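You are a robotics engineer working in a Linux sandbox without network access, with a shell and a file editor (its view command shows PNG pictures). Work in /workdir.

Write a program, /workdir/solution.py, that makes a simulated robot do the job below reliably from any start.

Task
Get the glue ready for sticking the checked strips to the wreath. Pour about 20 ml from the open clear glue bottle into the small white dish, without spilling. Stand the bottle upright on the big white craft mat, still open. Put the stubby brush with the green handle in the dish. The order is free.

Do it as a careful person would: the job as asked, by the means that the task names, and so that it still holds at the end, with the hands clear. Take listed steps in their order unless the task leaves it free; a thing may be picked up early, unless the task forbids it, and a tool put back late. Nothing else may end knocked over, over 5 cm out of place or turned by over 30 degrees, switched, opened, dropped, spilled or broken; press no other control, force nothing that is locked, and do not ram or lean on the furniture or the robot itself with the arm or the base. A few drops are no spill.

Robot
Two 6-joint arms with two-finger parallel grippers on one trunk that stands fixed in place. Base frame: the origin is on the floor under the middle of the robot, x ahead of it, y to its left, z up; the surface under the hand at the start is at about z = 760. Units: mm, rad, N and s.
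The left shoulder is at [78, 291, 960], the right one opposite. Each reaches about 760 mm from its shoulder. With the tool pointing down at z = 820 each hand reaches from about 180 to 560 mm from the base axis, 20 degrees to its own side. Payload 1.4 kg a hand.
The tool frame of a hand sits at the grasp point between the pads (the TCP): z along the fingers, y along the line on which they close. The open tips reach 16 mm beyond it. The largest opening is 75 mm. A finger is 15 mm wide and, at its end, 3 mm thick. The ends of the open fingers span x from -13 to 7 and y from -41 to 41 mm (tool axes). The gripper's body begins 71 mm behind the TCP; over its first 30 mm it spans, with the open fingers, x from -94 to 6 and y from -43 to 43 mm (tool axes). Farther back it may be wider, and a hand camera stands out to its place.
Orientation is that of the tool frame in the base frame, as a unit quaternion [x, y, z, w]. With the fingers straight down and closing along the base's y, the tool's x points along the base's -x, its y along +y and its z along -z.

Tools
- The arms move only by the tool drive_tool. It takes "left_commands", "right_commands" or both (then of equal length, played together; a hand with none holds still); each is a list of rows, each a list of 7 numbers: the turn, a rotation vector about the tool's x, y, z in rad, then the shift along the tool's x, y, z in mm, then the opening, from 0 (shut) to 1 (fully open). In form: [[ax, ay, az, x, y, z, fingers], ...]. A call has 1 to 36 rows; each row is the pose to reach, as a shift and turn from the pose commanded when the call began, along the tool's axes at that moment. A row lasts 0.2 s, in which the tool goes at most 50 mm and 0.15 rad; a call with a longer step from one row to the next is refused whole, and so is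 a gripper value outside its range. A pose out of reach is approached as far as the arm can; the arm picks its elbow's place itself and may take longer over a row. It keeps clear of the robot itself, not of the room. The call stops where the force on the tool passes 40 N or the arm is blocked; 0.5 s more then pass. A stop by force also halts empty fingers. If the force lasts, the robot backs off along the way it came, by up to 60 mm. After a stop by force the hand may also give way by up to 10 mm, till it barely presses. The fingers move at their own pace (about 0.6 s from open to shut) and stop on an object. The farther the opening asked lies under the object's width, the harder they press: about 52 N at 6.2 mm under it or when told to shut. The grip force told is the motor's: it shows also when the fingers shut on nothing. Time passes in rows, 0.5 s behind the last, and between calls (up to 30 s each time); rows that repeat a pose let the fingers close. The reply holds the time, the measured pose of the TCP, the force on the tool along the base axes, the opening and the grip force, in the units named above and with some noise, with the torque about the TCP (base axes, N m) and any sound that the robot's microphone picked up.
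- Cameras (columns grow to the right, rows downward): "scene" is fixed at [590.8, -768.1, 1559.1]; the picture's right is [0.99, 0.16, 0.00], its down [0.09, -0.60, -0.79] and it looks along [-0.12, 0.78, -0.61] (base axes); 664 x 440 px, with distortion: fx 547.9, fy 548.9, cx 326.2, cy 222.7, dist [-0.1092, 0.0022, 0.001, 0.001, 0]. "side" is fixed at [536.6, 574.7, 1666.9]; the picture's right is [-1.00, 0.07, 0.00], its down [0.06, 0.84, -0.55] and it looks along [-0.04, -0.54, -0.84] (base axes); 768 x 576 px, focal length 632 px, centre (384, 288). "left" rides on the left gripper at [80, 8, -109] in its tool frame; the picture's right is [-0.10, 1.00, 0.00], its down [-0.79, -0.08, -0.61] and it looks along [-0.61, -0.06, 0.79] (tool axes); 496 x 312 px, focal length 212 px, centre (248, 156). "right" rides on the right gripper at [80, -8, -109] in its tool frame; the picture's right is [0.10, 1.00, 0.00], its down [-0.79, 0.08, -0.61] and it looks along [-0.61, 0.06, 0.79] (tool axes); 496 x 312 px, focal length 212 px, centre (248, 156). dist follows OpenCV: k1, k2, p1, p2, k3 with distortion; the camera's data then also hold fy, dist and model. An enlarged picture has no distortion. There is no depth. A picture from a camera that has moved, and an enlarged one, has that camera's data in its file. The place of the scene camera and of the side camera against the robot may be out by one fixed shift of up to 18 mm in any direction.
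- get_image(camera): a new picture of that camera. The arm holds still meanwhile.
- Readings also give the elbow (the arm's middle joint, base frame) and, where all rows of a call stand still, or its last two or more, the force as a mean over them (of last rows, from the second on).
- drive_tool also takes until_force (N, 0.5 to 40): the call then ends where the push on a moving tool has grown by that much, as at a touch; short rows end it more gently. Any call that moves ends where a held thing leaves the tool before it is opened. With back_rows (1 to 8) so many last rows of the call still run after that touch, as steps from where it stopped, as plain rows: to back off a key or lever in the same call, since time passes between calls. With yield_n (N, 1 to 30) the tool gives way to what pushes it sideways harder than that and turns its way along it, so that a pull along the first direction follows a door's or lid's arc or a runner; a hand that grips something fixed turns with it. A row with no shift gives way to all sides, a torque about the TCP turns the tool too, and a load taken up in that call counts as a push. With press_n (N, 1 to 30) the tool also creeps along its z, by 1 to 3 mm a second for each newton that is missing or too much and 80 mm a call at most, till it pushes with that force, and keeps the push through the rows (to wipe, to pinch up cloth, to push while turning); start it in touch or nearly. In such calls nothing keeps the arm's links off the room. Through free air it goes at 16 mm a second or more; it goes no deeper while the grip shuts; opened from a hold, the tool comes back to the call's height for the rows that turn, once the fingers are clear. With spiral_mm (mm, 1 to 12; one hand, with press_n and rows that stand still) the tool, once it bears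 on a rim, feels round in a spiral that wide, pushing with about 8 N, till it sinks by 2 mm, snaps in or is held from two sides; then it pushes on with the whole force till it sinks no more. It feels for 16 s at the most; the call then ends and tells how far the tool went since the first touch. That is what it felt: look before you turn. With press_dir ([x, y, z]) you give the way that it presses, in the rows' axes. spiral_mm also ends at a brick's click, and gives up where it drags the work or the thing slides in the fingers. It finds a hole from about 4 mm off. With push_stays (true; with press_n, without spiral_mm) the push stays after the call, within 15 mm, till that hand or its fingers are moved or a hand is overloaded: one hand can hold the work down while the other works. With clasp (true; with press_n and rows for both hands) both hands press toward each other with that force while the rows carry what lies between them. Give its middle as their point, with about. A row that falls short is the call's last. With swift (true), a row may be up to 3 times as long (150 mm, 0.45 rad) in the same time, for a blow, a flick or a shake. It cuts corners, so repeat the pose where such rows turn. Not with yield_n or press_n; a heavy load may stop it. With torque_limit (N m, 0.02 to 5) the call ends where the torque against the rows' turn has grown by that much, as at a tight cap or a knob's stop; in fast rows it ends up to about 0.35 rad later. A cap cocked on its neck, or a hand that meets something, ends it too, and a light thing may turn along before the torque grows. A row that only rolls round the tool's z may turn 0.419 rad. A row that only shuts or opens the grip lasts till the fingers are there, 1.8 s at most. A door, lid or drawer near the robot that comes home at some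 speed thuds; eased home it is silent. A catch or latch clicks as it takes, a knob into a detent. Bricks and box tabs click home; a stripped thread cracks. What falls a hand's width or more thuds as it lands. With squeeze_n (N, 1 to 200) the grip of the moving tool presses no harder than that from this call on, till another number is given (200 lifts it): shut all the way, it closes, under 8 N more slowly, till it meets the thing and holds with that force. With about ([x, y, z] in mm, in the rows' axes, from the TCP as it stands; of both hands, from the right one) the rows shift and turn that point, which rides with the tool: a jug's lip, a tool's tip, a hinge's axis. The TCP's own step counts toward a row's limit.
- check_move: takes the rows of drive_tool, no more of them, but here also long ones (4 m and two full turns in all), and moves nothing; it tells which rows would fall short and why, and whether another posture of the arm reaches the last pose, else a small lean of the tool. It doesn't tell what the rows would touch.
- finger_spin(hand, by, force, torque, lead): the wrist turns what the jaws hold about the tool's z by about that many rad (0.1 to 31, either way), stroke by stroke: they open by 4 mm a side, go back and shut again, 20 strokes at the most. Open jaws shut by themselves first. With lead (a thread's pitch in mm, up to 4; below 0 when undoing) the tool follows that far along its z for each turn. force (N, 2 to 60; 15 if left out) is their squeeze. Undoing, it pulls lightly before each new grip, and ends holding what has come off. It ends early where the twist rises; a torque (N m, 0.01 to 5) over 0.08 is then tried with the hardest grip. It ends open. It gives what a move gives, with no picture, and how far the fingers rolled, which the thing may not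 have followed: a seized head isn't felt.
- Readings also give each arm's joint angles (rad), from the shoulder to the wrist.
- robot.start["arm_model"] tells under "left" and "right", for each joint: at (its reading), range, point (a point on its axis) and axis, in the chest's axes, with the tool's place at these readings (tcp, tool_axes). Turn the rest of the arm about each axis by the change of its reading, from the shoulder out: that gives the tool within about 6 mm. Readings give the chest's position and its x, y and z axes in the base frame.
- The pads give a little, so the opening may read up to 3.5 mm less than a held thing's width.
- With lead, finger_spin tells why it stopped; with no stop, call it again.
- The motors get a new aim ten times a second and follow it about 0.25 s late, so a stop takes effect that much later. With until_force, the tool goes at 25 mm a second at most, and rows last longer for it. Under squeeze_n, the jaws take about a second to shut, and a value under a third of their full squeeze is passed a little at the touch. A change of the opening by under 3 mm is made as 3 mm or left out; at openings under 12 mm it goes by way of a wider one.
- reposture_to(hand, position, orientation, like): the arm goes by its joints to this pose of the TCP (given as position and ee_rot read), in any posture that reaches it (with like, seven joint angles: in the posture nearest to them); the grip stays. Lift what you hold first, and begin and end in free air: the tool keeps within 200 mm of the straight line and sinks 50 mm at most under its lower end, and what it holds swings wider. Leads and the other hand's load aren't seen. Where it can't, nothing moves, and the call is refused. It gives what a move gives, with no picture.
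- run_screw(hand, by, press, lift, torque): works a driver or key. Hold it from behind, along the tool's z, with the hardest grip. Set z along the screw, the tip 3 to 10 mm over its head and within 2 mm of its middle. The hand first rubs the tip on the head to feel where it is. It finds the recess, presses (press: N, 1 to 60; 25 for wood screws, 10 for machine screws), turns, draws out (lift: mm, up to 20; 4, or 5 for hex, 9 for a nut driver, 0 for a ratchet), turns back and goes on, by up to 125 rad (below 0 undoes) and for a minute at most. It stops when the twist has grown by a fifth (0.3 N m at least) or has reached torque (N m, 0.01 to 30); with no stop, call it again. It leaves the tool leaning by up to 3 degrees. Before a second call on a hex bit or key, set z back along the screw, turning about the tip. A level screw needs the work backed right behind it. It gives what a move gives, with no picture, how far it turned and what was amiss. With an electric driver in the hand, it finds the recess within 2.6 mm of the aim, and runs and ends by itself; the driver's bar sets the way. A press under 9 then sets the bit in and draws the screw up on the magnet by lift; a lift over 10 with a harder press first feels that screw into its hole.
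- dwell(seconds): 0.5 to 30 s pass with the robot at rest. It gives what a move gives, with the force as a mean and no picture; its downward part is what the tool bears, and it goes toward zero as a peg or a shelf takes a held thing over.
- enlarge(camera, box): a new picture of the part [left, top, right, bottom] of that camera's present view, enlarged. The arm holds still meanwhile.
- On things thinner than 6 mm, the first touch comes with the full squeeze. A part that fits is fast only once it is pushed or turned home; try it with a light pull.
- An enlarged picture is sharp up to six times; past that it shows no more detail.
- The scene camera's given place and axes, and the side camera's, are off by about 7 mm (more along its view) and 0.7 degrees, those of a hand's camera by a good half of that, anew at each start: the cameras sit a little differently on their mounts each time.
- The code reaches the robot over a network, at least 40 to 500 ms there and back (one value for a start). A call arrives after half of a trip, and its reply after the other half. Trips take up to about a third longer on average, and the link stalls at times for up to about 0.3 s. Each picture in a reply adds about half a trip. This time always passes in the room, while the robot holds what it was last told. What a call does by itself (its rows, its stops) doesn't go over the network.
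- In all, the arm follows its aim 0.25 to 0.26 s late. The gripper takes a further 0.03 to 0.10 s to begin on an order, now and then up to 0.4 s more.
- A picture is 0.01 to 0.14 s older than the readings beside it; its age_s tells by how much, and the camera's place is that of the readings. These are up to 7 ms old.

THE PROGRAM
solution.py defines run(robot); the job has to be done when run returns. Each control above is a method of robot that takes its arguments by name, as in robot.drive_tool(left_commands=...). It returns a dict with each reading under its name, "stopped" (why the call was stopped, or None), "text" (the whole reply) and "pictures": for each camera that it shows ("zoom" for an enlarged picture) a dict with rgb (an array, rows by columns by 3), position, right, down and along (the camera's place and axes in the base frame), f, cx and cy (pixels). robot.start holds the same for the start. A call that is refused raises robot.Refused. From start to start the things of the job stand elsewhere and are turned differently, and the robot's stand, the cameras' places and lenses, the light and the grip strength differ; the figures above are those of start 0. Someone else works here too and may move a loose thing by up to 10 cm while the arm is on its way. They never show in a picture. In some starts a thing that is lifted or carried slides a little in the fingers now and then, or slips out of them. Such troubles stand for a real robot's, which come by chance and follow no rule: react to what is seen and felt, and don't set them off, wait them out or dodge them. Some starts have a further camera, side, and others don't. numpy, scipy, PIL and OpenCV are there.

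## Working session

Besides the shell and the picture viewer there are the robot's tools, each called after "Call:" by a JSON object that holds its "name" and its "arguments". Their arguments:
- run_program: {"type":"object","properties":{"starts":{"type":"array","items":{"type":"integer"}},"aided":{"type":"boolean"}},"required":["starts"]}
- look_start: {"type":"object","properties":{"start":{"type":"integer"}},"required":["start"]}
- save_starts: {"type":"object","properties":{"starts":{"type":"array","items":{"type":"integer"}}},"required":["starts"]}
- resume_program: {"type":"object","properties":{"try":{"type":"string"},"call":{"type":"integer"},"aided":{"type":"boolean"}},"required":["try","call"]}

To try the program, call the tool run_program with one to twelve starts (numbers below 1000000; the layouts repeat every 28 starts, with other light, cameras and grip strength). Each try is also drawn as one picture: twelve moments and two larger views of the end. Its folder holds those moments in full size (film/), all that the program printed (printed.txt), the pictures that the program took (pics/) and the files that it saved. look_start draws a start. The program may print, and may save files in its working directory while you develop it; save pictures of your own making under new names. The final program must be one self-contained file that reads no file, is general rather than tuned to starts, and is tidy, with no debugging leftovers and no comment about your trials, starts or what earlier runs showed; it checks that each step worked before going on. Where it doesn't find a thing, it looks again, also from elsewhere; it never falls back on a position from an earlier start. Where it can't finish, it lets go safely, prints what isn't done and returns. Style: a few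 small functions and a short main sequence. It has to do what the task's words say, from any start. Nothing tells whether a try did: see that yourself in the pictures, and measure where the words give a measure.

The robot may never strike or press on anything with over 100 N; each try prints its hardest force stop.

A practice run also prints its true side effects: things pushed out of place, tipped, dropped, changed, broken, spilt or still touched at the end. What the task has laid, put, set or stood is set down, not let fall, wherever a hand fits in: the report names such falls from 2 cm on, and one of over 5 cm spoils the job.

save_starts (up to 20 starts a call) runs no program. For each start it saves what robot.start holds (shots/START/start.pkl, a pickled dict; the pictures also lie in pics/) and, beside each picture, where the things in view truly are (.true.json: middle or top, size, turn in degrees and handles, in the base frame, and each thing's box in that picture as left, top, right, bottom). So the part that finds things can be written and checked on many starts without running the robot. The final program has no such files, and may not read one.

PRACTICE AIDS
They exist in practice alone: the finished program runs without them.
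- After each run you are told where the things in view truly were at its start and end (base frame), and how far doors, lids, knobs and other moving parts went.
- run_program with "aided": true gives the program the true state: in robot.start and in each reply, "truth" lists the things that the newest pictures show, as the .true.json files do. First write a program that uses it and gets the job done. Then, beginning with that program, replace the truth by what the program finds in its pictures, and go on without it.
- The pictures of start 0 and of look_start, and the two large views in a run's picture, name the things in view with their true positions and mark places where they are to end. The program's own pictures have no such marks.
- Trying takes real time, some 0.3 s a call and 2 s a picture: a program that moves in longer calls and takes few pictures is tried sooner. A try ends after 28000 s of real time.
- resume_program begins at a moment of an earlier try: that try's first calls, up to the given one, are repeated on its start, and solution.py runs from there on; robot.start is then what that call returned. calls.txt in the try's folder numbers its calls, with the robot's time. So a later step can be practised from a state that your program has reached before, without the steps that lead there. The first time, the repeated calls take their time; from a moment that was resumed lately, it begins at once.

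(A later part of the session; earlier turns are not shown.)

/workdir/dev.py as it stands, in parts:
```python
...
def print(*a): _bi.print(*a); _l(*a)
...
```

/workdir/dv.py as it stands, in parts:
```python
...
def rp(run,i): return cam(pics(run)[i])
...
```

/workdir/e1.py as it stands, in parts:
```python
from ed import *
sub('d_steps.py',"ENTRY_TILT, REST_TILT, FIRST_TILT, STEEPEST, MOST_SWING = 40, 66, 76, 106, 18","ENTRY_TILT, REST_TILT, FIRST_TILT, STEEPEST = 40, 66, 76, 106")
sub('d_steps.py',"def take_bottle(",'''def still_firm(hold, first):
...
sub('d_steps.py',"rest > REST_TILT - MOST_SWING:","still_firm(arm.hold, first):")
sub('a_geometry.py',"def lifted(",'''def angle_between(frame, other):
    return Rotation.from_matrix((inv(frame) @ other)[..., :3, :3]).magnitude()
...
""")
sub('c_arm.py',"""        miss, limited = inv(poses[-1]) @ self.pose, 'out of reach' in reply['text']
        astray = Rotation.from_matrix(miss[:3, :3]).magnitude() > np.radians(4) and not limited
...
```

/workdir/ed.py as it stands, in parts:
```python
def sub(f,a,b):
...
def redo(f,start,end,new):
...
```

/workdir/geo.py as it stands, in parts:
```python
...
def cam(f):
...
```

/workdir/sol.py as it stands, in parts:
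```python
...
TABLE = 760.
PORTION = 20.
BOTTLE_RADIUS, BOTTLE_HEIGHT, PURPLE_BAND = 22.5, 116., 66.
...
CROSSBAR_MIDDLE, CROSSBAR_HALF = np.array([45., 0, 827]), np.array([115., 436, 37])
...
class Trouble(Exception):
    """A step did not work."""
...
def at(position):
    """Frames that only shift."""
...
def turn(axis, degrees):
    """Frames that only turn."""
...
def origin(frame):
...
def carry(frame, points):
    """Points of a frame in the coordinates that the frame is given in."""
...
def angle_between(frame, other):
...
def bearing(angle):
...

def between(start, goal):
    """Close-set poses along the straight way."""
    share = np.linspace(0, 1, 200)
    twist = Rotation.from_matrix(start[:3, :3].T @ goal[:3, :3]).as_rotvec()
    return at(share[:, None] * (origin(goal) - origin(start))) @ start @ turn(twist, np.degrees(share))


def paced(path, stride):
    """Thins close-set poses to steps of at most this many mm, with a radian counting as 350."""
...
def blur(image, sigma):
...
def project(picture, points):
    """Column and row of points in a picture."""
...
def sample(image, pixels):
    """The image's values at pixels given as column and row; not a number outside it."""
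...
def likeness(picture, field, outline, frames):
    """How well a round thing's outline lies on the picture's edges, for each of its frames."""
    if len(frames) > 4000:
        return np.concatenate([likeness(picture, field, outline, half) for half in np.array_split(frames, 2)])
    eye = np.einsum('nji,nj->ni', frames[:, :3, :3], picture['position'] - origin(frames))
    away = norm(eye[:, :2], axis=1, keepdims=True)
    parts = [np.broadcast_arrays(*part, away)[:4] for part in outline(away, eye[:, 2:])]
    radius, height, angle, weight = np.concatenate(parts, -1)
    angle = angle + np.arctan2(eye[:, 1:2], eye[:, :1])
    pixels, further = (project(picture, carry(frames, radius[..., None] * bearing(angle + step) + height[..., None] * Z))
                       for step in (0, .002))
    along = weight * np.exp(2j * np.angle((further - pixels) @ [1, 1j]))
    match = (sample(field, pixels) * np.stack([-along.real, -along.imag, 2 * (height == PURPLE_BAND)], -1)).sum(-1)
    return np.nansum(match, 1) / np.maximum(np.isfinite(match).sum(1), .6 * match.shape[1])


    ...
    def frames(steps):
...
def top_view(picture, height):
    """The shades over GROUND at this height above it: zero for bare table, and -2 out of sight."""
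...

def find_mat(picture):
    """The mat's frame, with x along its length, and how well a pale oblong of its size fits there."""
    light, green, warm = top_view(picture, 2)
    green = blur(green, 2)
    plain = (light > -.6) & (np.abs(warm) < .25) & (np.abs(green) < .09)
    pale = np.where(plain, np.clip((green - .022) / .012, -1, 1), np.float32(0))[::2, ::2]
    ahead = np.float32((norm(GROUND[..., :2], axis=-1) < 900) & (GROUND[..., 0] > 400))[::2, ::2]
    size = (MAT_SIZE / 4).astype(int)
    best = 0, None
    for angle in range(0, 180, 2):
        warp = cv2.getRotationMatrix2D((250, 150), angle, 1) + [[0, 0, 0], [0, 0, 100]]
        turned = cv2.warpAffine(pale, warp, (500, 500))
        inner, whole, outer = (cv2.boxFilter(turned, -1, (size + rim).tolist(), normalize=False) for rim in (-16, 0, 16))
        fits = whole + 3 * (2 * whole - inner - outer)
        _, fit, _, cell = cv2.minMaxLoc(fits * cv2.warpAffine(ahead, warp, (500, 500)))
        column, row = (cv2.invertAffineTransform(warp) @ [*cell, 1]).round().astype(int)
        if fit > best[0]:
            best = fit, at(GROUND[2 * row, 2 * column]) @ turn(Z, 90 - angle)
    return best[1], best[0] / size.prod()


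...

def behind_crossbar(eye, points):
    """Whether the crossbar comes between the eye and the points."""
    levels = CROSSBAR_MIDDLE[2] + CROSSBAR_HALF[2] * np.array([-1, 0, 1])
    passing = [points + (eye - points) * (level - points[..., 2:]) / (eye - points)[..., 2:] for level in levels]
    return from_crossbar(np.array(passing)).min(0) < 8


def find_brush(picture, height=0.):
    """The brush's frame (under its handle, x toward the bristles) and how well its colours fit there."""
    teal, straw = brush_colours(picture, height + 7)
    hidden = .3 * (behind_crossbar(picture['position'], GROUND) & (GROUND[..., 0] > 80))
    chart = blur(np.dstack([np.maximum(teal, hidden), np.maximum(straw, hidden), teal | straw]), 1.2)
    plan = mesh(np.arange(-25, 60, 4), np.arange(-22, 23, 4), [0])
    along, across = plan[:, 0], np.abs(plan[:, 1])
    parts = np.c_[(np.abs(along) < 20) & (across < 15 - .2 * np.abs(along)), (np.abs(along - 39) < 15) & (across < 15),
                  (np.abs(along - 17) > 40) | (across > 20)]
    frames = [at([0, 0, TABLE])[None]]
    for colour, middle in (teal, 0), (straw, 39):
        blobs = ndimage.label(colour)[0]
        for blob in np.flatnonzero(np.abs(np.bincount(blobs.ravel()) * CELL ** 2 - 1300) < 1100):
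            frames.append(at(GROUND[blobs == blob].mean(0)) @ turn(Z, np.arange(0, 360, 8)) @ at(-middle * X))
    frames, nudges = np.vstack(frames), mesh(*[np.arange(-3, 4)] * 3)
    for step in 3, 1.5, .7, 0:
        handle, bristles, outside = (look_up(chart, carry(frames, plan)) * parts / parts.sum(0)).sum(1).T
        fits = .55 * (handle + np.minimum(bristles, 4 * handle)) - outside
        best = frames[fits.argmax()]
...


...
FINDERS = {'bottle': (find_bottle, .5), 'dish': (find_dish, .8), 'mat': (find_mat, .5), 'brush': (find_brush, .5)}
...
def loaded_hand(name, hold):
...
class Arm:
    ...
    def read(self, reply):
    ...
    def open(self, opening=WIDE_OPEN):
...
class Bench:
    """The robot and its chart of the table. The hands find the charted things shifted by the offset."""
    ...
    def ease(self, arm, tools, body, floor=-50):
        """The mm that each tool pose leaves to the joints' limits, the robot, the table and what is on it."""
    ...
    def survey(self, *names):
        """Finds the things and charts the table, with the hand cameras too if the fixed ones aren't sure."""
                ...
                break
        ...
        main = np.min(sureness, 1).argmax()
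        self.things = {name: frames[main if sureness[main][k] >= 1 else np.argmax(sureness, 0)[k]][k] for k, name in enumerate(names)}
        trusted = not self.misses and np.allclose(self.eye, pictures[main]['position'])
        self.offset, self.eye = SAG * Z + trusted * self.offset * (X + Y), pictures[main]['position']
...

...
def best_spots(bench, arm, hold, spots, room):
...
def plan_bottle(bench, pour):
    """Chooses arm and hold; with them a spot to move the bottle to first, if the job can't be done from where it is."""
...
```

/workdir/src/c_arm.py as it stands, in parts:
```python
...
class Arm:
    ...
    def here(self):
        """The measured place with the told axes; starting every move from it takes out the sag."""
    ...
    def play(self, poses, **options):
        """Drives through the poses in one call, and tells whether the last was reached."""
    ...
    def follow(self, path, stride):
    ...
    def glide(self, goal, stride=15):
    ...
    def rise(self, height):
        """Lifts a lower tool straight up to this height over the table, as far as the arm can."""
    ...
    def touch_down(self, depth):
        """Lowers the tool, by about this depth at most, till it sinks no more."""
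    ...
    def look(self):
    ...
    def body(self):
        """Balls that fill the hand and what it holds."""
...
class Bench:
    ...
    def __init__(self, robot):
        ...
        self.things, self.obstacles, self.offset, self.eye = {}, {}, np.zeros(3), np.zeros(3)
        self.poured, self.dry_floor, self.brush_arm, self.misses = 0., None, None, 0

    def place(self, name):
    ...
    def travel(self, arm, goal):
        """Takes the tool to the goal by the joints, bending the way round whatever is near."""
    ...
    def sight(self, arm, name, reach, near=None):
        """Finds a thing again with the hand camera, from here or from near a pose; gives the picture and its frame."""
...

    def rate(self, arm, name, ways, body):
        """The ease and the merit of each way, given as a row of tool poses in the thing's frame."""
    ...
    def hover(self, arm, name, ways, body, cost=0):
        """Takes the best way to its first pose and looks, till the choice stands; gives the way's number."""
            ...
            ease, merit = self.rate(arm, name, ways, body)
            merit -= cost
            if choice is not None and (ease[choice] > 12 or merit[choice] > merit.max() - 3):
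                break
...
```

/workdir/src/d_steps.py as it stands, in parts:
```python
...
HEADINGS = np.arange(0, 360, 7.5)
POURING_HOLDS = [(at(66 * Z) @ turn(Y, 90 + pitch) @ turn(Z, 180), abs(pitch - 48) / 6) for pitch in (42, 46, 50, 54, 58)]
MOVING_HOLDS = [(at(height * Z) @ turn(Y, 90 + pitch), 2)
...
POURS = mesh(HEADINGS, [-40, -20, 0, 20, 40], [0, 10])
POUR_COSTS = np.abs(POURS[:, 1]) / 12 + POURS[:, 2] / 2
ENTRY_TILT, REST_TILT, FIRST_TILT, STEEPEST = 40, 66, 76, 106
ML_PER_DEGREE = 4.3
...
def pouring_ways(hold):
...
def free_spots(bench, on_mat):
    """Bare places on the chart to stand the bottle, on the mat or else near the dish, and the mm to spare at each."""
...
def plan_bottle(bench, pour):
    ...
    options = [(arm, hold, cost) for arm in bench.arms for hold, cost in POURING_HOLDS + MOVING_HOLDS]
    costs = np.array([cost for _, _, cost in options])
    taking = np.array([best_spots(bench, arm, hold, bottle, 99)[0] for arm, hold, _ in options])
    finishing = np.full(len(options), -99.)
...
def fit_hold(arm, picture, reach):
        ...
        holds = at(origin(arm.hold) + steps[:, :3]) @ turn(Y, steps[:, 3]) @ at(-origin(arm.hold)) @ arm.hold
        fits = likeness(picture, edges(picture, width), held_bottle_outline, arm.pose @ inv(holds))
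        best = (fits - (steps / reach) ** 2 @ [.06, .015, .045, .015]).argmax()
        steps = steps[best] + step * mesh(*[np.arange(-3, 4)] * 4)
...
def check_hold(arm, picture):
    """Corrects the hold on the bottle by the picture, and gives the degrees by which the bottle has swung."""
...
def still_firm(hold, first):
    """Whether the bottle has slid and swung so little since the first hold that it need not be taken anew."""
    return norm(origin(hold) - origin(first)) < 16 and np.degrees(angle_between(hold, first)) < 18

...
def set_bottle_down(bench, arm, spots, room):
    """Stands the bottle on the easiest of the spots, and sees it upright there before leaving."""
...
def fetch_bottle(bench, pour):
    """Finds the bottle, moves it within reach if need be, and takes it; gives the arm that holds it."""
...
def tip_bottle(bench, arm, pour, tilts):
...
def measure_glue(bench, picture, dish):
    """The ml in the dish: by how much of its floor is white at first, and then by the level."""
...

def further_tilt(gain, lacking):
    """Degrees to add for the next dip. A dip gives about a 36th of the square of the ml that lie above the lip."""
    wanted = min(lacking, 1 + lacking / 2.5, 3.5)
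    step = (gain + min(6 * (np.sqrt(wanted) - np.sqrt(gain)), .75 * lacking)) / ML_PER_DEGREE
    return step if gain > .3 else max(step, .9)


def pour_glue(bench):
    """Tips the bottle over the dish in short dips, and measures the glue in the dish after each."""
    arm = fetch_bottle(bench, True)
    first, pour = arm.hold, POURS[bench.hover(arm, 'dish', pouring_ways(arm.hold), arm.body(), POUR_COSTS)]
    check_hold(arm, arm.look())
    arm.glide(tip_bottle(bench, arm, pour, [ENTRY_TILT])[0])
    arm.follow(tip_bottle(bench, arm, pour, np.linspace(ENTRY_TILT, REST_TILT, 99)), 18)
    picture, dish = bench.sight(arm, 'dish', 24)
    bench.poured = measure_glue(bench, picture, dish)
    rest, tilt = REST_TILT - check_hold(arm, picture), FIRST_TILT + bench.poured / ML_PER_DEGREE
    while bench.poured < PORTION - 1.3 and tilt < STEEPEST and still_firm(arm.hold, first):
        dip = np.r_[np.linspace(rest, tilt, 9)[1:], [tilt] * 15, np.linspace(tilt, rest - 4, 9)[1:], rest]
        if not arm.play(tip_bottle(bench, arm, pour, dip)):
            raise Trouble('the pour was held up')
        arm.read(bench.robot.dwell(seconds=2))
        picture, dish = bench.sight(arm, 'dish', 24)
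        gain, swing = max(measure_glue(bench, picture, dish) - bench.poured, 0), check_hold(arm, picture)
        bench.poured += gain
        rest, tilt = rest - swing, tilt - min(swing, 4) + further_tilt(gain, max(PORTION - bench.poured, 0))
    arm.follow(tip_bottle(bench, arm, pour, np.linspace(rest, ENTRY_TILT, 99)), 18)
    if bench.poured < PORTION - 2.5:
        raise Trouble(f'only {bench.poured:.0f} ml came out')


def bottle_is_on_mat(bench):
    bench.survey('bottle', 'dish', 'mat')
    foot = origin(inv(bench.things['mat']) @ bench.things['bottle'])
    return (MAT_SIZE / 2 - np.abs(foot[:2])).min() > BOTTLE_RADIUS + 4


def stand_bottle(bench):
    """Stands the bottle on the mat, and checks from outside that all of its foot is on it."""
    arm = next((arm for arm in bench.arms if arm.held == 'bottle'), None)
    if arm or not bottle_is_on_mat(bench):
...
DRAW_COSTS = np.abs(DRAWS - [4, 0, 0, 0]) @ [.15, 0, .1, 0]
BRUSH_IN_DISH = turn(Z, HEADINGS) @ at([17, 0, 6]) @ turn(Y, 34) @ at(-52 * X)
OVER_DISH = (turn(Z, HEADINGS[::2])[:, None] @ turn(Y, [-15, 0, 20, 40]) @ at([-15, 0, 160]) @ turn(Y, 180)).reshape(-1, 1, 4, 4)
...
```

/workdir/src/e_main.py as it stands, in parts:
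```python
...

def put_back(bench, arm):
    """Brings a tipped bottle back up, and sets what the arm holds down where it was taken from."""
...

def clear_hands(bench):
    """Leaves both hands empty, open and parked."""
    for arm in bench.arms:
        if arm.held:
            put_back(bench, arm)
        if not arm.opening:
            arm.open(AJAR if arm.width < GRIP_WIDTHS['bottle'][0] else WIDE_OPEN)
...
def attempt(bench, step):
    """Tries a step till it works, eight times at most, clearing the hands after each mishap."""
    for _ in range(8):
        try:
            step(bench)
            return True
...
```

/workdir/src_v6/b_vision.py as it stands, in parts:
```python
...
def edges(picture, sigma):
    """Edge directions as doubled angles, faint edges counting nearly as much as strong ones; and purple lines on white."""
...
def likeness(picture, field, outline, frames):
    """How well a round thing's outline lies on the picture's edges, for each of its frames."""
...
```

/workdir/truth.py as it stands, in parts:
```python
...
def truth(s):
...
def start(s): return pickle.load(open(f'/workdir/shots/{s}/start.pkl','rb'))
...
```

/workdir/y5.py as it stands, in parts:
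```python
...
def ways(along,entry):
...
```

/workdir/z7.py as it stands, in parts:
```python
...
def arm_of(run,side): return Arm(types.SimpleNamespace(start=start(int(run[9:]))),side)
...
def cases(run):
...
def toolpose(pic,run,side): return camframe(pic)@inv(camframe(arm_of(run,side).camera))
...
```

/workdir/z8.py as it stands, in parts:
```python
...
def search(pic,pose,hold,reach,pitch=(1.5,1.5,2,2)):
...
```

```bash
cd /workdir && cat > r1.py <<'EOF'
import re,os,numpy as np
np.set_printoptions(precision=0,suppress=True)
V=lambda s:np.array(s.split(),float)
for run in sorted(r for r in os.listdir('runs') if r[:3] in('024','026','028','029')):
    L=open(f'runs/{run}/log.txt').read().split('\n');on=False;dish=tcp=br=None;res=None
    for l in L:
        if m:=re.search(r'dish\[([^]]*)\]',l): dish=V(m[1])
        if m:=re.match(r'\d+ t\d+ . \d+r \[([^]]*)\].* w (\S+)',l):
            tcp=V(m[1]);w=float(m[2])
            if re.search(r'squee=(5|12)\b',l): on=True;br=None
            elif on and (w>40 or w<5):
                on=False
                if br is not None and w>40: res=(br,tcp0,tcp.copy(),dish.copy())
        if m:=re.search(r'brush\[([^]]*)\]/(-?\d+)/(\d+)',l):
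            last=V(m[1]),int(m[2]),int(m[3])
            if on: br=last;tcp0=tcp.copy()
        if m:=re.match(r'> hover brush \w+ \d+ \[([^]]*)\]',l): pinch=m[1]
    if res:
        (b,yaw,tilt),t0,t1,d=res;u=np.array([np.cos(np.radians(yaw)),np.sin(np.radians(yaw)),0]);n=np.cross([0,0,1],u)
        e=b+t1-t0-d;f=last[0]-dish
        print(run,f'pinch[{pinch}] tilt{tilt} moved {(t1-t0)@u:.0f},{(t1-t0)@n:.0f} err fwd {e@u+12:.0f} lat {e@n:.0f} z {e[2]-21:.0f} | end {f@u:.0f},{f@n:.0f} tilt {last[2]} dishmoved {np.linalg.norm(dish-d):.0f}')
EOF
python r1.py
```

```text
024_start28 pinch[0 0 85 0] tilt29 moved -59,49 err fwd -2 lat -2 z 18 | end -9,-1 tilt 29 dishmoved 0
024_start30 pinch[0 0 85 180] tilt46 moved -14,5 err fwd 9 lat 4 z 3 | end -9,-2 tilt 28 dishmoved 18
024_start33 pinch[0 0 85 0] tilt30 moved -44,70 err fwd -1 lat -3 z 7 | end -10,-3 tilt 29 dishmoved 0
024_start35 pinch[0 0 85 0] tilt33 moved -82,-12 err fwd -1 lat 1 z 9 | end -9,-0 tilt 28 dishmoved 0
024_start36 pinch[0 0 85 180] tilt34 moved -13,-13 err fwd 7 lat -1 z -1 | end -8,0 tilt 28 dishmoved 0
024_start37 pinch[0 0 85 0] tilt34 moved -55,55 err fwd 7 lat 6 z 11 | end -9,2 tilt 29 dishmoved 0
024_start39 pinch[0 0 85 0] tilt34 moved -89,-15 err fwd 8 lat -1 z 11 | end -9,1 tilt 28 dishmoved 0
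024_start44 pinch[0 0 85 180] tilt31 moved -13,-8 err fwd 9 lat 0 z 3 | end -9,0 tilt 29 dishmoved 0
024_start45 pinch[0 0 85 180] tilt29 moved -6,3 err fwd -1 lat 7 z -4 | end -11,4 tilt 29 dishmoved 0
024_start48 pinch[20 0 70 180] tilt35 moved 2,-49 err fwd 10 lat -4 z 15 | end -9,-2 tilt 29 dishmoved 0
024_start51 pinch[0 0 85 0] tilt33 moved -66,-46 err fwd 9 lat -5 z -2 | end -9,-1 tilt 29 dishmoved 4
024_start53 pinch[0 0 70 0] tilt25 moved -49,42 err fwd 5 lat -4 z 0 | end -8,-0 tilt 28 dishmoved 1
026_start57 pinch[0 0 85 0] tilt35 moved -80,19 err fwd 12 lat -1 z 1 | end -8,-0 tilt 29 dishmoved 0
026_start59 pinch[0 0 70 0] tilt35 moved -42,-42 err fwd 6 lat -0 z 2 | end -8,0 tilt 29 dishmoved 0
026_start60 pinch[0 0 85 180] tilt32 moved -19,-6 err fwd -0 lat -0 z -4 | end -9,0 tilt 29 dishmoved 0
026_start66 pinch[0 0 85 180] tilt34 moved -18,3 err fwd 1 lat -1 z -7 | end -9,-1 tilt 29 dishmoved 0
026_start69 pinch[0 0 85 180] tilt141 moved -12,16 err fwd 10 lat 2 z -3 | end -9,1 tilt 151 dishmoved 3
026_start70 pinch[0 0 85 180] tilt35 moved -10,-9 err fwd 11 lat -7 z 6 | end -8,-1 tilt 29 dishmoved 0
026_start74 pinch[0 0 85 180] tilt38 moved -14,-4 err fwd 7 lat 4 z 2 | end -8,1 tilt 29 dishmoved 0
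026_start75 pinch[0 0 100 180] tilt34 moved 9,-68 err fwd 7 lat -5 z -1 | end -9,-2 tilt 29 dishmoved 1
026_start77 pinch[0 0 85 0] tilt37 moved -23,-3 err fwd 10 lat -4 z 3 | end -9,-1 tilt 28 dishmoved 0
026_start78 pinch[20 0 115 180] tilt34 moved -20,-6 err fwd -1 lat -10 z 1 | end -10,-4 tilt 29 dishmoved 0
026_start80 pinch[0 0 85 0] tilt31 moved 84,-186 err fwd 102 lat -189 z -46 | end 96,-187 tilt 0 dishmoved 0
026_start82 pinch[0 0 100 0] tilt33 moved -28,-48 err fwd 4 lat 1 z 5 | end -8,0 tilt 28 dishmoved 0
028_start14 pinch[0 0 85 180] tilt41 moved -20,-79 err fwd 9 lat -5 z 3 | end -8,-1 tilt 29 dishmoved 1
028_start33 pinch[0 0 85 0] tilt93 moved -81,50 err fwd 8 lat -5 z -1 | end -3,0 tilt 91 dishmoved 1
028_start34 pinch[0 0 100 180] tilt60 moved -22,-83 err fwd -1 lat 1 z -26 | end -5,63 tilt 0 dishmoved 61
028_start43 pinch[0 0 85 180] tilt36 moved -32,-65 err fwd 9 lat -1 z 2 | end -9,-0 tilt 29 dishmoved 1
028_start60 pinch[0 0 85 180] tilt33 moved -33,-67 err fwd 12 lat 3 z 5 | end -9,1 tilt 29 dishmoved 1
028_start69 pinch[0 0 85 180] tilt31 moved -45,60 err fwd 12 lat 3 z 10 | end -8,1 tilt 29 dishmoved 1
028_start74 pinch[0 0 85 0] tilt33 moved -79,-10 err fwd 7 lat 4 z 2 | end -8,1 tilt 29 dishmoved 0
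028_start75 pinch[0 0 100 180] tilt37 moved -17,-92 err fwd 3 lat -5 z -6 | end -10,-2 tilt 29 dishmoved 1
028_start78 pinch[0 -7 85 0] tilt29 moved -91,18 err fwd 7 lat 3 z 0 | end -9,0 tilt 29 dishmoved 1
028_start80 pinch[0 0 100 0] tilt29 moved -29,82 err fwd 3 lat -2 z 8 | end -9,-1 tilt 29 dishmoved 1
029_start102 pinch[0 0 85 180] tilt33 moved -44,-69 err fwd 10 lat -0 z 5 | end -9,0 tilt 29 dishmoved 0
029_start106 pinch[0 -7 85 180] tilt36 moved -65,61 err fwd 6 lat -9 z -10 | end -12,-6 tilt 31 dishmoved 4
029_start108 pinch[0 0 85 0] tilt30 moved -93,-8 err fwd 4 lat -1 z 11 | end -8,-1 tilt 29 dishmoved 0
029_start110 pinch[0 0 85 0] tilt34 moved -88,-27 err fwd 6 lat 3 z -3 | end -9,1 tilt 29 dishmoved 1
029_start33 pinch[0 0 85 0] tilt32 moved -81,51 err fwd 1 lat -8 z 5 | end -11,-5 tilt 30 dishmoved 0
029_start34 pinch[0 0 85 0] tilt32 moved -77,-12 err fwd 9 lat 16 z 1 | end -1,9 tilt 2 dishmoved 0
029_start87 pinch[0 0 85 180] tilt146 moved -36,-75 err fwd 15 lat -3 z 3 | end -8,-0 tilt 152 dishmoved 2
029_start88 pinch[0 0 85 180] tilt35 moved -49,-72 err fwd 11 lat 3 z 5 | end -9,0 tilt 29 dishmoved 0
029_start91 pinch[0 0 85 0] tilt32 moved -73,39 err fwd -2 lat 0 z 15 | end -9,0 tilt 29 dishmoved 0
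029_start97 pinch[0 0 85 180] tilt44 moved -44,-71 err fwd 2 lat -0 z -1 | end -9,-0 tilt 28 dishmoved 0
```

```bash
cd /workdir && cp -r src src_v7 && cp sol.py sol_v7.py && cat > e.py <<'EOF'
from ed import *
# mat
redo('b_vision.py', 'def find_mat', '    ahead = ', '''def find_mat(picture):
    """The mat's frame, with x along its length, and how well a cool white oblong of its size fits there."""
    light, green, warm = top_view(picture, 2)
    green = blur(green, 2)
    plain = (light > -.6) & (np.abs(warm) < .25) & (np.abs(green) < .09)
    pale = np.where(plain, np.clip(np.minimum(green - .018, .016 - blur(warm, 2)) / .01, -1, 1), np.float32(0))[::2, ::2]
''')
sub('c_arm.py', """        self.things = {name: frames[main if sureness[main][k] >= 1 else np.argmax(sureness, 0)[k]][k] for k, name in enumerate(names)}
""", """        sources = np.where(sureness[main] >= np.maximum(.7 * np.max(sureness, 0), 1), main, np.argmax(sureness, 0))
        self.things = {name: frames[sources[k]][k] for k, name in enumerate(names)}
""")
# crossbar masking
redo('b_vision.py', 'def behind_crossbar', 'def find_brush', '')
sub('a_geometry.py', 'def between(', '''def behind_crossbar(eye, points):
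    """Whether the crossbar comes between the eye and the points."""
    low, high = ((CROSSBAR_MIDDLE + side * (CROSSBAR_HALF + 8) - eye) / (points - eye + 1e-6) for side in (-1, 1))
    return np.minimum(low, high).max(-1).clip(0) < np.maximum(low, high).min(-1).clip(None, 1)


def between(''')
sub('b_vision.py', """    pixels, further = (project(picture, carry(frames, radius[..., None] * bearing(angle + step) + height[..., None] * Z))
                       for step in (0, .002))
    along = weight * np.exp(2j * np.angle((further - pixels) @ [1, 1j]))
    match = (sample(field, pixels) * np.stack([-along.real, -along.imag, 2 * (height == PURPLE_BAND)], -1)).sum(-1)
""", """    points, further = (carry(frames, radius[..., None] * bearing(angle + step) + height[..., None] * Z) for step in (0, .002))
    pixels = project(picture, points)
    along = weight * np.exp(2j * np.angle((project(picture, further) - pixels) @ [1, 1j]))
    match = (sample(field, pixels) * np.stack([-along.real, -along.imag, 2 * (height == PURPLE_BAND)], -1)).sum(-1)
    match[behind_crossbar(picture['position'], points)] = np.nan
""")
EOF
python e.py && ./mk.sh && grep -l "plan_bottle" [a-z][0-9]*.py; cat > r2.py <<'EOF'
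from dv import *
import sol_v7 as old, pickle
from multiprocessing import Pool
MAT,items=pickle.load(open('mats.pkl','rb'))
import os
def one(it):
    run,s,f=it
    T=truth(s%28) if not os.path.exists(f'shots/{s}') else truth(s)
    pic=cam(f);o=[]
    for name,key,fs in ('tacky glue bottle','bottle',(old.find_bottle,find_bottle)),('glue dish','dish',(old.find_dish,find_dish)):
        for fn in fs:
            t=time.time();F,sc=fn(pic);o+=[norm(origin(F)[:2]-T[name]['centre'][:2]),sc,time.time()-t]
    for fn in old.find_brush,find_brush:
        t=time.time();F,sc=fn(pic);o+=[norm(origin(F@at(17*X))[:2]-T['stubby brush']['centre'][:2]),sc,time.time()-t]
    return o
if __name__=='__main__':
    for c in 12,21,30,39:
        p=rp('029_start105',c);print(c,[(origin(F).round(),round(s,2)) for F,s in (fn(p,ol,at([153,-492,765.]),(24,24,24),7) for fn,ol in ((old.locate,old.bottle_outline),(locate,bottle_outline)))])
    its=[it for it in items if it[0].startswith('shot') and (it[1]%28 in(4,10,13,18,21,24,26,7))]
    R=np.array(Pool(2).map(one,its));print(len(R),'times',R[:,2::3].mean(0))
    for k,(n,th) in enumerate((('bottle',.5),('dish',.8),('brush',.5))):
        for j in 0,1:
            e,sc=R[:,6*k+3*j],R[:,6*k+3*j+1];print(n,'old new'.split()[j],'right',((e<60)&(sc>th)).sum(),'weak',(sc<=th).sum(),'wrong',[(it[0],it[2][-9:-4],round(s,2)) for it,a,s in zip(its,e,sc) if a>=60 and s>th])
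EOF
python r2.py
```

```text
e2.py
u3.py
w8.py
z2.py
12 [(array([ 143., -504.,  758.]), np.float64(0.43)), (array([ 150., -491.,  765.]), np.float64(0.7))]
21 [(array([ 146., -503.,  758.]), np.float64(0.45)), (array([ 150., -491.,  765.]), np.float64(0.72))]
30 [(array([ 143., -503.,  757.]), np.float64(0.47)), (array([ 150., -490.,  765.]), np.float64(0.72))]
39 [(array([ 149., -492.,  765.]), np.float64(0.45)), (array([ 151., -490.,  765.]), np.float64(0.72))]
56 times [1.86 2.6  1.02 1.41 0.58 0.33]
bottle old right 52 weak 3 wrong [('shot161', 'scene', np.float64(0.52))]
bottle new right 54 weak 1 wrong [('shot69', 'scene', np.float64(0.66))]
dish old right 56 weak 0 wrong []
dish new right 56 weak 0 wrong []
brush old right 56 weak 0 wrong []
brush new right 56 weak 0 wrong []
```

```bash
cd /workdir && cat > r3.py <<'EOF'
from r2 import *
import re
def one(it):
    run,s,f=it
    if run.startswith('shot'): c=np.array(truth(s)['tacky glue bottle']['centre'][:2])
    else:
        m=re.search(r'bottle\[([^]]*)\]',open(f'runs/{run}/log.txt').read())
        if not m: return None
        c=np.array(m[1].split(),float)[:2]
    pic=cam(f);o=[]
    for fn in old.find_bottle,find_bottle:
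        F,sc=fn(pic);o+=[norm(origin(F)[:2]-c),sc,*origin(F)[:2]]
    return o
if __name__=='__main__':
    its=[it for it in items if (it[0][:3] in('024','026','028','029') and 'scene' in it[2]) or it[0] in('shot69','shot161')]
    R=Pool(2).map(one,its);print(len(R))
    for it,r in zip(its,R):
        if r and (r[0]>60 or r[4]>60 or abs(r[1]-r[5])>.05 or r[5]<.65): print(it[0],it[2][-9:-4],np.round(r,2))
EOF
python r3.py; cat z2.py | head -40
```

```text
50
024_start33 scene [  33.62    0.53  354.   -140.     33.62    0.53  354.   -140.  ]
024_start35 scene [   6.71    0.59  302.   -216.      6.71    0.59  302.   -216.  ]
026_start69 scene [  14.32    0.59  414.   -288.     14.32    0.59  414.   -288.  ]
026_start70 scene [  42.43    0.51  486.   -168.     42.43    0.51  486.   -168.  ]
028_start33 scene [  33.62    0.53  354.   -140.     33.62    0.53  354.   -140.  ]
028_start34 scene [ 17.03   0.65 350.   -72.    17.03   0.65 350.   -72.  ]
028_start69 scene [  14.32    0.59  414.   -288.     14.32    0.59  414.   -288.  ]
029_start33 scene [  33.62    0.53  354.   -140.     33.62    0.53  354.   -140.  ]
029_start34 scene [ 17.03   0.65 350.   -72.    17.03   0.65 350.   -72.  ]
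shot69 scene [  14.32    0.6   414.   -288.    324.01    0.66  134.   -476.  ]
shot161 scene [ 559.01    0.52  338.     56.     29.41    0.52  174.   -460.  ]
from dv import *
import re,json
def seq(run):
    d=glob.glob(f'runs/{run}*')[0];L=open(d+'/log.txt').read().split('\n');P=pics(run);out=[];last=None;pitch=None
    for l in L:
        m=re.match(r'> plan_bottle (\w+) pitch (\d+) camup (\w+)',l)
        if m: side,pitch,up=m[1],int(m[2]),m[3]=='True';new=True
        m=re.match(r'(\d+) get_image (left|right)(.*)',l)
        if m: last=int(m[1]);tr=re.search(r'bottle\[.*?\]/-?\d+/(\d+)',m[3]);tr=tr and int(tr[1])
        if l.startswith('> check_hold'): out.append((last,side,pitch,up,new,tr));new=False
    return d,P,out
def local(pic,side):
    # camera in tool frame from the nominal mounting
    return pic
class A: pass
def toolcam(d,side):
    import pickle
    j=cam(f'{d}/pics/000_{side}.png');return j
def top_outline(away,above):
    def brim(angle, weight=1., beyond=0):
        lean, leans = np.arctan2(22 - away * np.cos(angle), above - 90), [-.01, .01, .22, .26, .32, .7, .8]
        return (np.interp(lean, leans, [22, 22.5, 22.5, 19.6, 18.6, 18, 12]) + beyond,
                np.interp(lean, leans, [1.5, 82, 82, 94, 97, 98, 104.5]), angle, weight)
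    around = np.arange(28) * np.pi / 14
    return [brim(around, 2), brim(around[::2], -1.3, 1.9), brim(around[1::2], -1.3, 3.1),
                arc(10.2, BOTTLE_HEIGHT, 180, 20, 1.5), arc(9.2, 106, 180, 10)]
def toolpose(pic,side):
    s=1 if side=='left' else -1
    r=np.array([-.1*s,1,0]);dn=np.array([-.79,-.08*s,-.61]);al=np.array([-.61,-.06*s,.79])
    M=np.c_[r,dn,al];u,_,v=np.linalg.svd(M);M=u@v
    R=np.c_[pic['right'],pic['down'],pic['along']]@M.T
    T=np.eye(4);T[:3,:3]=R;T[:3,3]=pic['position']-R@[80,8*s,-109];return T
def track(pic,T,hold,outline,span):
    steps=mesh(np.arange(-4.5,5,1.5),np.arange(-3,4,1.5),np.arange(-6,7,2),np.arange(-span,span+1,1.5))
    pivot=at(origin(hold))
    def holds(s): return at(s[:,:3])@pivot@turn(Y,s[:,3])@inv(pivot)@hold
    for width,k in (1.6,1),(1.1,.4),(1,.15):
        H=holds(steps);f=likeness(pic,edges(pic,width),outline,T@inv(H))-(steps/[6,6,9,30])**2@[.1,.05,.1,.05]
        b=steps[f.argmax()];steps=b+k*mesh(*[np.arange(-3,4)*.5]*4)*[1,1,1.5,1.5]
    return H[f.argmax()],f.max(),b
```

```bash
cd /workdir && cat > e.py <<'EOF'
from ed import *
sub('b_vision.py', """    match[behind_crossbar(picture['position'], points)] = np.nan
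""", """    if norm(eye, axis=1).max() < 500:
        match[behind_crossbar(picture['position'], points)] = np.nan
""")
# whim
sub('c_arm.py', """        self.poured, self.dry_floor, self.brush_arm, self.misses = 0., None, None, 0
""", """        self.poured, self.tipped, self.dry_floor, self.brush_arm = 0., 0., None, None
        self.misses, self.setbacks = 0, 0
""")
sub('c_arm.py', """    def rate(self""", '''    def whim(self, count):
        """Small random costs, so that a step that keeps failing is tried in other ways."""
        return np.random.default_rng(self.setbacks).random(count) * 5 * (self.setbacks > 1)

    def rate(self''')
sub('c_arm.py', "            merit -= cost\n", "            merit -= cost + self.whim(len(merit))\n")
sub('e_main.py', """    for _ in range(8):
        try:
""", """    for setbacks in range(8):
        try:
            bench.setbacks = setbacks
""")
sub('d_steps.py', "    costs = np.array([cost for _, _, cost in options])\n", "    costs = np.array([cost for _, _, cost in options]) + bench.whim(len(options))\n")
sub('d_steps.py', "abs(pitch - 48) / 6) for pitch in (42, 46, 50, 54, 58)]", "cost) for pitch, cost in ((42, 1), (46, 0), (50, 1), (54, 3), (58, 6))]")
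# hold fit
sub('d_steps.py', """        fits = likeness(picture, edges(picture, width), held_bottle_outline, arm.pose @ inv(holds))
""", """        against_gravity = np.maximum(-steps[:, 3], 0)
        fits = likeness(picture, edges(picture, width), held_bottle_outline, arm.pose @ inv(holds)) - .012 * against_gravity
""")
sub('d_steps.py', "np.degrees(angle_between(hold, first)) < 18", "np.degrees(angle_between(hold, first)) < 15")
# pour
redo('d_steps.py', 'def further_tilt', 'def bottle_is_on_mat', '''def further_tilt(gain, lacking):
    """Degrees to add for the next dip. A dip gives about a 36th of the square of the ml that lie above the lip."""
    wanted = min(lacking, 1 + lacking / 2.5, 3.5)
    step = (gain + min(6 * (np.sqrt(wanted) - np.sqrt(gain)), .75 * lacking)) / ML_PER_DEGREE
    return step if gain > .7 else max(step, 1.3)


def dip(bench, arm, pour, rest, tilt):
    """Tips the bottle from its rest for a moment; gives the ml that came out and the degrees it swung in the fingers."""
    tilts = np.r_[np.linspace(rest, tilt, 9)[1:], [tilt] * 15, np.linspace(tilt, rest - 4, 9)[1:], rest]
    if not arm.play(tip_bottle(bench, arm, pour, tilts)):
        raise Trouble('the pour was held up')
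    arm.read(bench.robot.dwell(seconds=2))
    picture, dish = bench.sight(arm, 'dish', 24)
    gain = max(measure_glue(bench, picture, dish) - bench.poured, 0)
    bench.poured += gain
    return gain, check_hold(arm, picture)


def pour_glue(bench):
    """Tips the bottle over the dish in short dips, and measures the glue in the dish after each."""
    arm = fetch_bottle(bench, True)
    first, pour = arm.hold, POURS[bench.hover(arm, 'dish', pouring_ways(arm.hold), arm.body(), POUR_COSTS)]
    check_hold(arm, arm.look())
    arm.glide(tip_bottle(bench, arm, pour, [ENTRY_TILT])[0])
    arm.follow(tip_bottle(bench, arm, pour, np.linspace(ENTRY_TILT, REST_TILT, 99)), 18)
    picture, dish = bench.sight(arm, 'dish', 24)
    bench.poured = measure_glue(bench, picture, dish)
    rest, tilt = REST_TILT - check_hold(arm, picture), max(FIRST_TILT + bench.poured / ML_PER_DEGREE, bench.tipped - 6)
    while bench.poured < PORTION - 1.3 and tilt < STEEPEST and still_firm(arm.hold, first):
        gain, swing = dip(bench, arm, pour, rest, tilt)
        rest, tilt, step = rest - swing, tilt - swing, further_tilt(gain, max(PORTION - bench.poured, 0))
        bench.tipped = tilt if gain > 1.2 else max(bench.tipped, tilt)
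        tilt = min(bench.tipped + step, tilt + max(step, swing / 2, 2))
    arm.follow(tip_bottle(bench, arm, pour, np.linspace(rest, ENTRY_TILT, 99)), 18)
    if bench.poured < PORTION - 2.5:
        raise Trouble(f'the bottle has to be taken anew, at {bench.poured:.0f} ml')


''')
sub('d_steps.py', "at([17, 0, 6]) @ turn(Y, 34)", "at([10, 0, 6]) @ turn(Y, 34)")
redo('e_main.py', 'def put_back', 'def clear_hands', '''def put_bottle_back(bench, arm):
    """Brings a tipped bottle back up, and stands it where it was taken from or else on a bare place."""
    axis = (arm.pose @ inv(arm.hold))[:3, 2]
    upright = turn(np.cross(axis, Z), max(np.degrees(np.arccos(min(axis[2], 1))) - ENTRY_TILT, 0))
    arm.play(paced(between(arm.here(), at(origin(arm.pose) + 40 * Z) @ upright @ at(-origin(arm.pose)) @ arm.here()), 20))
    arm.rise(130)
    spots, room = free_spots(bench, False)
    home = at((origin(arm.taken_at) - bench.offset) * (X + Y) + TABLE * Z)
    set_bottle_down(bench, arm, np.vstack([spots, [home]]), np.r_[np.minimum(room, 0), 25])


def put_brush_back(bench, arm):
    arm.rise(130)
    bench.travel(arm, at(65 * Z) @ arm.taken_at @ arm.hold)
    arm.glide(at(28 * Z) @ arm.taken_at @ arm.hold, 8)
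    arm.touch_down(60)


''')
sub('e_main.py', """        if arm.held:
            put_back(bench, arm)
""", """        if arm.held:
            (put_bottle_back if arm.held == 'bottle' else put_brush_back)(bench, arm)
""")
EOF
python e.py && ./mk.sh && cat w8.py | head -40
```

```text
from w7 import *
def tool_of(pic,side):
    s=1 if side=='left' else -1
    R=np.array([[-.1*s,1,0],[-.79,-.08*s,-.61],[-.61,-.06*s,.79]]).T;u,_,v=np.linalg.svd(R);M=at([80,8*s,-109.]);M[:3,:3]=u@v
    C=at(pic['position']);C[:3,:3]=np.array([pic['right'],pic['down'],pic['along']]).T
    return C@inv(M)
if __name__=='__main__':
  ims=[]
  for run in sys.argv[1:]:
    L=log(run);pitch=int(re.findall(r'plan_bottle \w+ pitch (\d+) camup True',L)[0]);hold=at(66*Z)@turn(Y,90+pitch)@turn(Z,180)
    for k,m in enumerate(re.finditer(r'(\d+) get_image (left|right) [^\n]*\n(   > locate dish[^\n]*\n   > offset[^\n]*\n)?   > locate neck',L)):
        c=int(m[1]);pic=rp(run,c);T=tool_of(pic,m[2]);g=T@inv(hold);t=time.time()
        F,sc=locate(pic,bottle_outline,g,(12,8,28) if k==0 else (8,6,12),7)
        R=inv(T@inv(at(66*Z)@turn(Y,90+pitch)@turn(Z,180)))@F
        if k==0: hold=inv(F)@T
        print(run,c,f'{sc:.2f} mouth',origin(R@at(116*Z)),'lean',tilt(R),f'{time.time()-t:.1f}s')
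        if k in(0,1,3,5):
          im=draw(pic,bottle_outline,F,2);u=(project(pic,origin(F@at(100*Z)))*2).astype(int);x=np.clip(u[0]-130,0,732);y=np.clip(u[1]-130,0,364)
          im=im[y:y+260,x:x+260].copy();cv2.putText(im,f'{run[4:]} {c} {sc:.2f}',(2,14),0,.5,(0,255,0),1);ims.append(im)
  sheet(ims,'v/w8.png',8,.85)
```

```bash
cd /workdir && cat > r4.py <<'EOF'
from dv import *
import sol,sol_v7,pickle,types
from multiprocessing import Pool
MAT,items=pickle.load(open('mats.pkl','rb'))
def one(L):
    it=([i for i in items if i[1]%28==L and i[0][0]=='0' and int(i[0][:3])>=20 and 'scene' in i[2]]or[i for i in items if i[1]%28==L and 'scene' in i[2]])[-1];pic=cam(it[2]);o=f'{L} {it[0]}'
    for S in sol_v7,sol:
        b=S.Bench(types.SimpleNamespace(start=start(L)));b.park=lambda a:None;b.fixed_views=lambda:iter([pic]);b.hand_views=lambda:iter([])
        if S is sol_v7: S.FINDERS.update({k:(lambda p,r=sol.FINDERS[k][0](pic):r,v[1]) for k,v in S.FINDERS.items()})
        try: b.survey('bottle','dish','mat')
        except Exception as e: return o+str(e)
        a,h,sp=S.plan_bottle(b,True)
        tk=S.best_spots(b,a,h,b.things['bottle'][None],99)[0]
        o+=f" | {a.side} p{np.degrees(np.arcsin(-h[2,2])):.0f} take {tk:.0f}"
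        if sp is None: o+=f" pour {b.ease(a,b.place('dish')@S.pouring_ways(h),S.loaded_hand('bottle',h)).min(1).max():.0f} mat {S.best_spots(b,a,h,*S.free_spots(b,True)).max():.0f}"
        else: o+=f' shuttle {origin(sp)[0,:2]}'
    return o
if __name__=='__main__':
    for o in Pool(2).map(one,range(28)): print(o)
EOF
python r4.py
```

```text
0 024_start28 | left p42 take 11 pour 20 mat 16 | left p42 take 11 pour 20 mat 16
1 026_start57 | left p50 take 14 pour 21 mat 15 | left p50 take 14 pour 21 mat 15
2 024_start30 | left p50 take 21 pour 19 mat 19 | left p46 take 20 pour 19 mat 19
3 029_start87 | right p20 take 14 shuttle [264. 120.] | right p20 take 14 shuttle [264. 120.]
4 029_start88 | right p54 take 16 pour 20 mat 16 | right p50 take 14 pour 20 mat 18
5 029_start33 | left p46 take 19 pour 19 mat 20 | left p46 take 19 pour 19 mat 20
6 029_start34 | right p50 take 21 pour 20 mat 14 | right p46 take 18 pour 20 mat 13
7 029_start91 | right p58 take 17 pour 20 mat 17 | left p50 take 13 pour 20 mat 17
8 024_start36 | right p58 take 18 pour 20 mat 21 | right p58 take 18 pour 20 mat 21
9 024_start37 | left p58 take 18 pour 18 mat 23 | left p50 take 15 pour 20 mat 22
10 029_start94 | right p58 take 18 pour 18 mat 21 | right p58 take 18 pour 18 mat 21
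11 024_start39 | right p58 take 18 pour 20 mat 19 | right p58 take 18 pour 20 mat 19
12 021_start40 | right p42 take 13 pour 20 mat 13 | right p42 take 13 pour 20 mat 13
13 029_start97 | right p58 take 15 pour 20 mat 15 | right p46 take 12 pour 20 mat 17
14 028_start14 | right p42 take 25 shuttle [320. 260.] | right p42 take 25 shuttle [320. 260.]
15 028_start43 | right p42 take 16 pour 20 mat 13 | right p42 take 16 pour 20 mat 13
16 024_start44 | right p54 take 15 pour 20 mat 19 | right p50 take 14 pour 20 mat 19
17 024_start45 | left p46 take 19 pour 18 mat 20 | left p46 take 19 pour 18 mat 20
18 029_start102 | right p90 take 22 shuttle [ 376. -328.] | right p90 take 22 shuttle [ 376. -328.]
19 028_start75 | right p33 take 22 shuttle [348. 120.] | right p33 take 22 shuttle [348. 120.]
20 025_start48 | right p46 take 20 pour 20 mat 16 | right p46 take 20 pour 20 mat 16
21 029_start105 | right p90 take 22 shuttle [ 320. -356.] | right p90 take 22 shuttle [ 320. -328.]
22 029_start106 | left p33 take 22 shuttle [376.  36.] | left p33 take 22 shuttle [376.  36.]
23 024_start51 | right p46 take 20 pour 20 mat 19 | right p46 take 20 pour 20 mat 19
24 029_start108 | left p58 take 17 pour 17 mat 23 | left p50 take 15 pour 20 mat 22
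25 024_start53 | right p54 take 17 pour 19 mat 12 | left p46 take 11 pour 20 mat 19
26 029_start110 | right p46 take 20 pour 20 mat 20 | right p46 take 20 pour 20 mat 20
27 shot27 | left p46 take 20 pour 19 mat 20 | left p46 take 20 pour 19 mat 20
```

Call:
{"name": "save_starts", "arguments": {"starts": [94,97,88,91,110]}}

```text
shots/94: start.pkl, pics/000_scene.true.json, pics/000_right.true.json, pics/000_left.true.json, pics/000_side.true.json
shots/97: start.pkl, pics/000_scene.true.json, pics/000_right.true.json, pics/000_left.true.json, pics/000_side.true.json
shots/88: start.pkl, pics/000_scene.true.json, pics/000_right.true.json, pics/000_left.true.json, pics/000_side.true.json
shots/91: start.pkl, pics/000_scene.true.json, pics/000_right.true.json, pics/000_left.true.json, pics/000_side.true.json
shots/110: start.pkl, pics/000_scene.true.json, pics/000_right.true.json, pics/000_left.true.json, pics/000_side.true.json
```

```bash
cd /workdir && cat > r5.py <<'EOF'
from z7 import *
from multiprocessing import Pool
def one(r):
    o=r[9:]+': ';hold=None
    for call,side,prev,h,sw,tl in cases(r):
        pic=rp(r,call);arm=arm_of(r,side);arm.pose=toolpose(pic,r,side)
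        if hold is None or call>last+9: arm.hold=prev;o+='\n   '
        s=check_hold(arm,pic);hold=arm.hold;last=call
        P=lambda h:np.degrees(np.arctan2(-h[2,2],h[0,2]))
        o+=f"{P(hold):.0f}"+(f"({P(h):.0f})" if abs(P(h)-P(hold))>1.5 else '')+' '
    return o
if __name__=='__main__':
    R=[f'029_start{s}' for s in (94,34,102,97,87,33)]+[f'026_start{s}' for s in (70,74,75)]
    for o in Pool(2).map(one,R,1): print(o)
EOF
python r5.py
```

```text
94: 
   59(57) 58 58 58 58 60 62 62 62 64 69(64) 69 69 72 76 76 76 76 78 
   61 62 62 64 64 67 67 67 67 67 67 67(64) 67 69 73 73 73 73 78(73) 78(73) 78(73) 78(73) 78(67) 82 
   59(57) 59 60 60 60 61 66 66 66 66 66 66 66 66 66 66 74 76 76 76(68) 76(68) 76(68) 76(57) 76(45) 
34: 
   56(50) 55 55 55 55 54 54 59(57) 60(57) 60(57) 60(56) 60 64 63(65) 63 64 68 
   45 47(44) 47(44) 49 49 53 52 51 53 55(51) 55 55 54 57(60) 57(60) 59(61) 
   43 44 44 43 43 48 48 48(46) 52(49) 52(49) 52(49) 52(49) 52(51) 52(49) 51(49) 51 
102: 
   58 
   56 56 57 57 60 60 68 68 68 68 68 68 
97: 
   51 51 51 51 51 53 53 54 54 54 54 53(55) 53(49) 55(49) 
87: 
   56 56 56 57(58) 59 59 60 59 57 57 57(56) 57 
33: 
   47 48 48 48 53 53 53 53 53 
70: 
   48(39) 48(40) 48(40) 48(40) 48(40) 46(41) 45(40) 45(41) 45(41) 46(40) 46(41) 46(40) 
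74: 
   59(61) 58(61) 58(61) 60 61 60 61 64(61) 70(46) 
   55 55 55(52) 55(52) 60 61 61 60(63) 60(64) 60(63) 60(62) 
75: 
   47(50) 46 46 46 46 46(50) 46 46 50 
```

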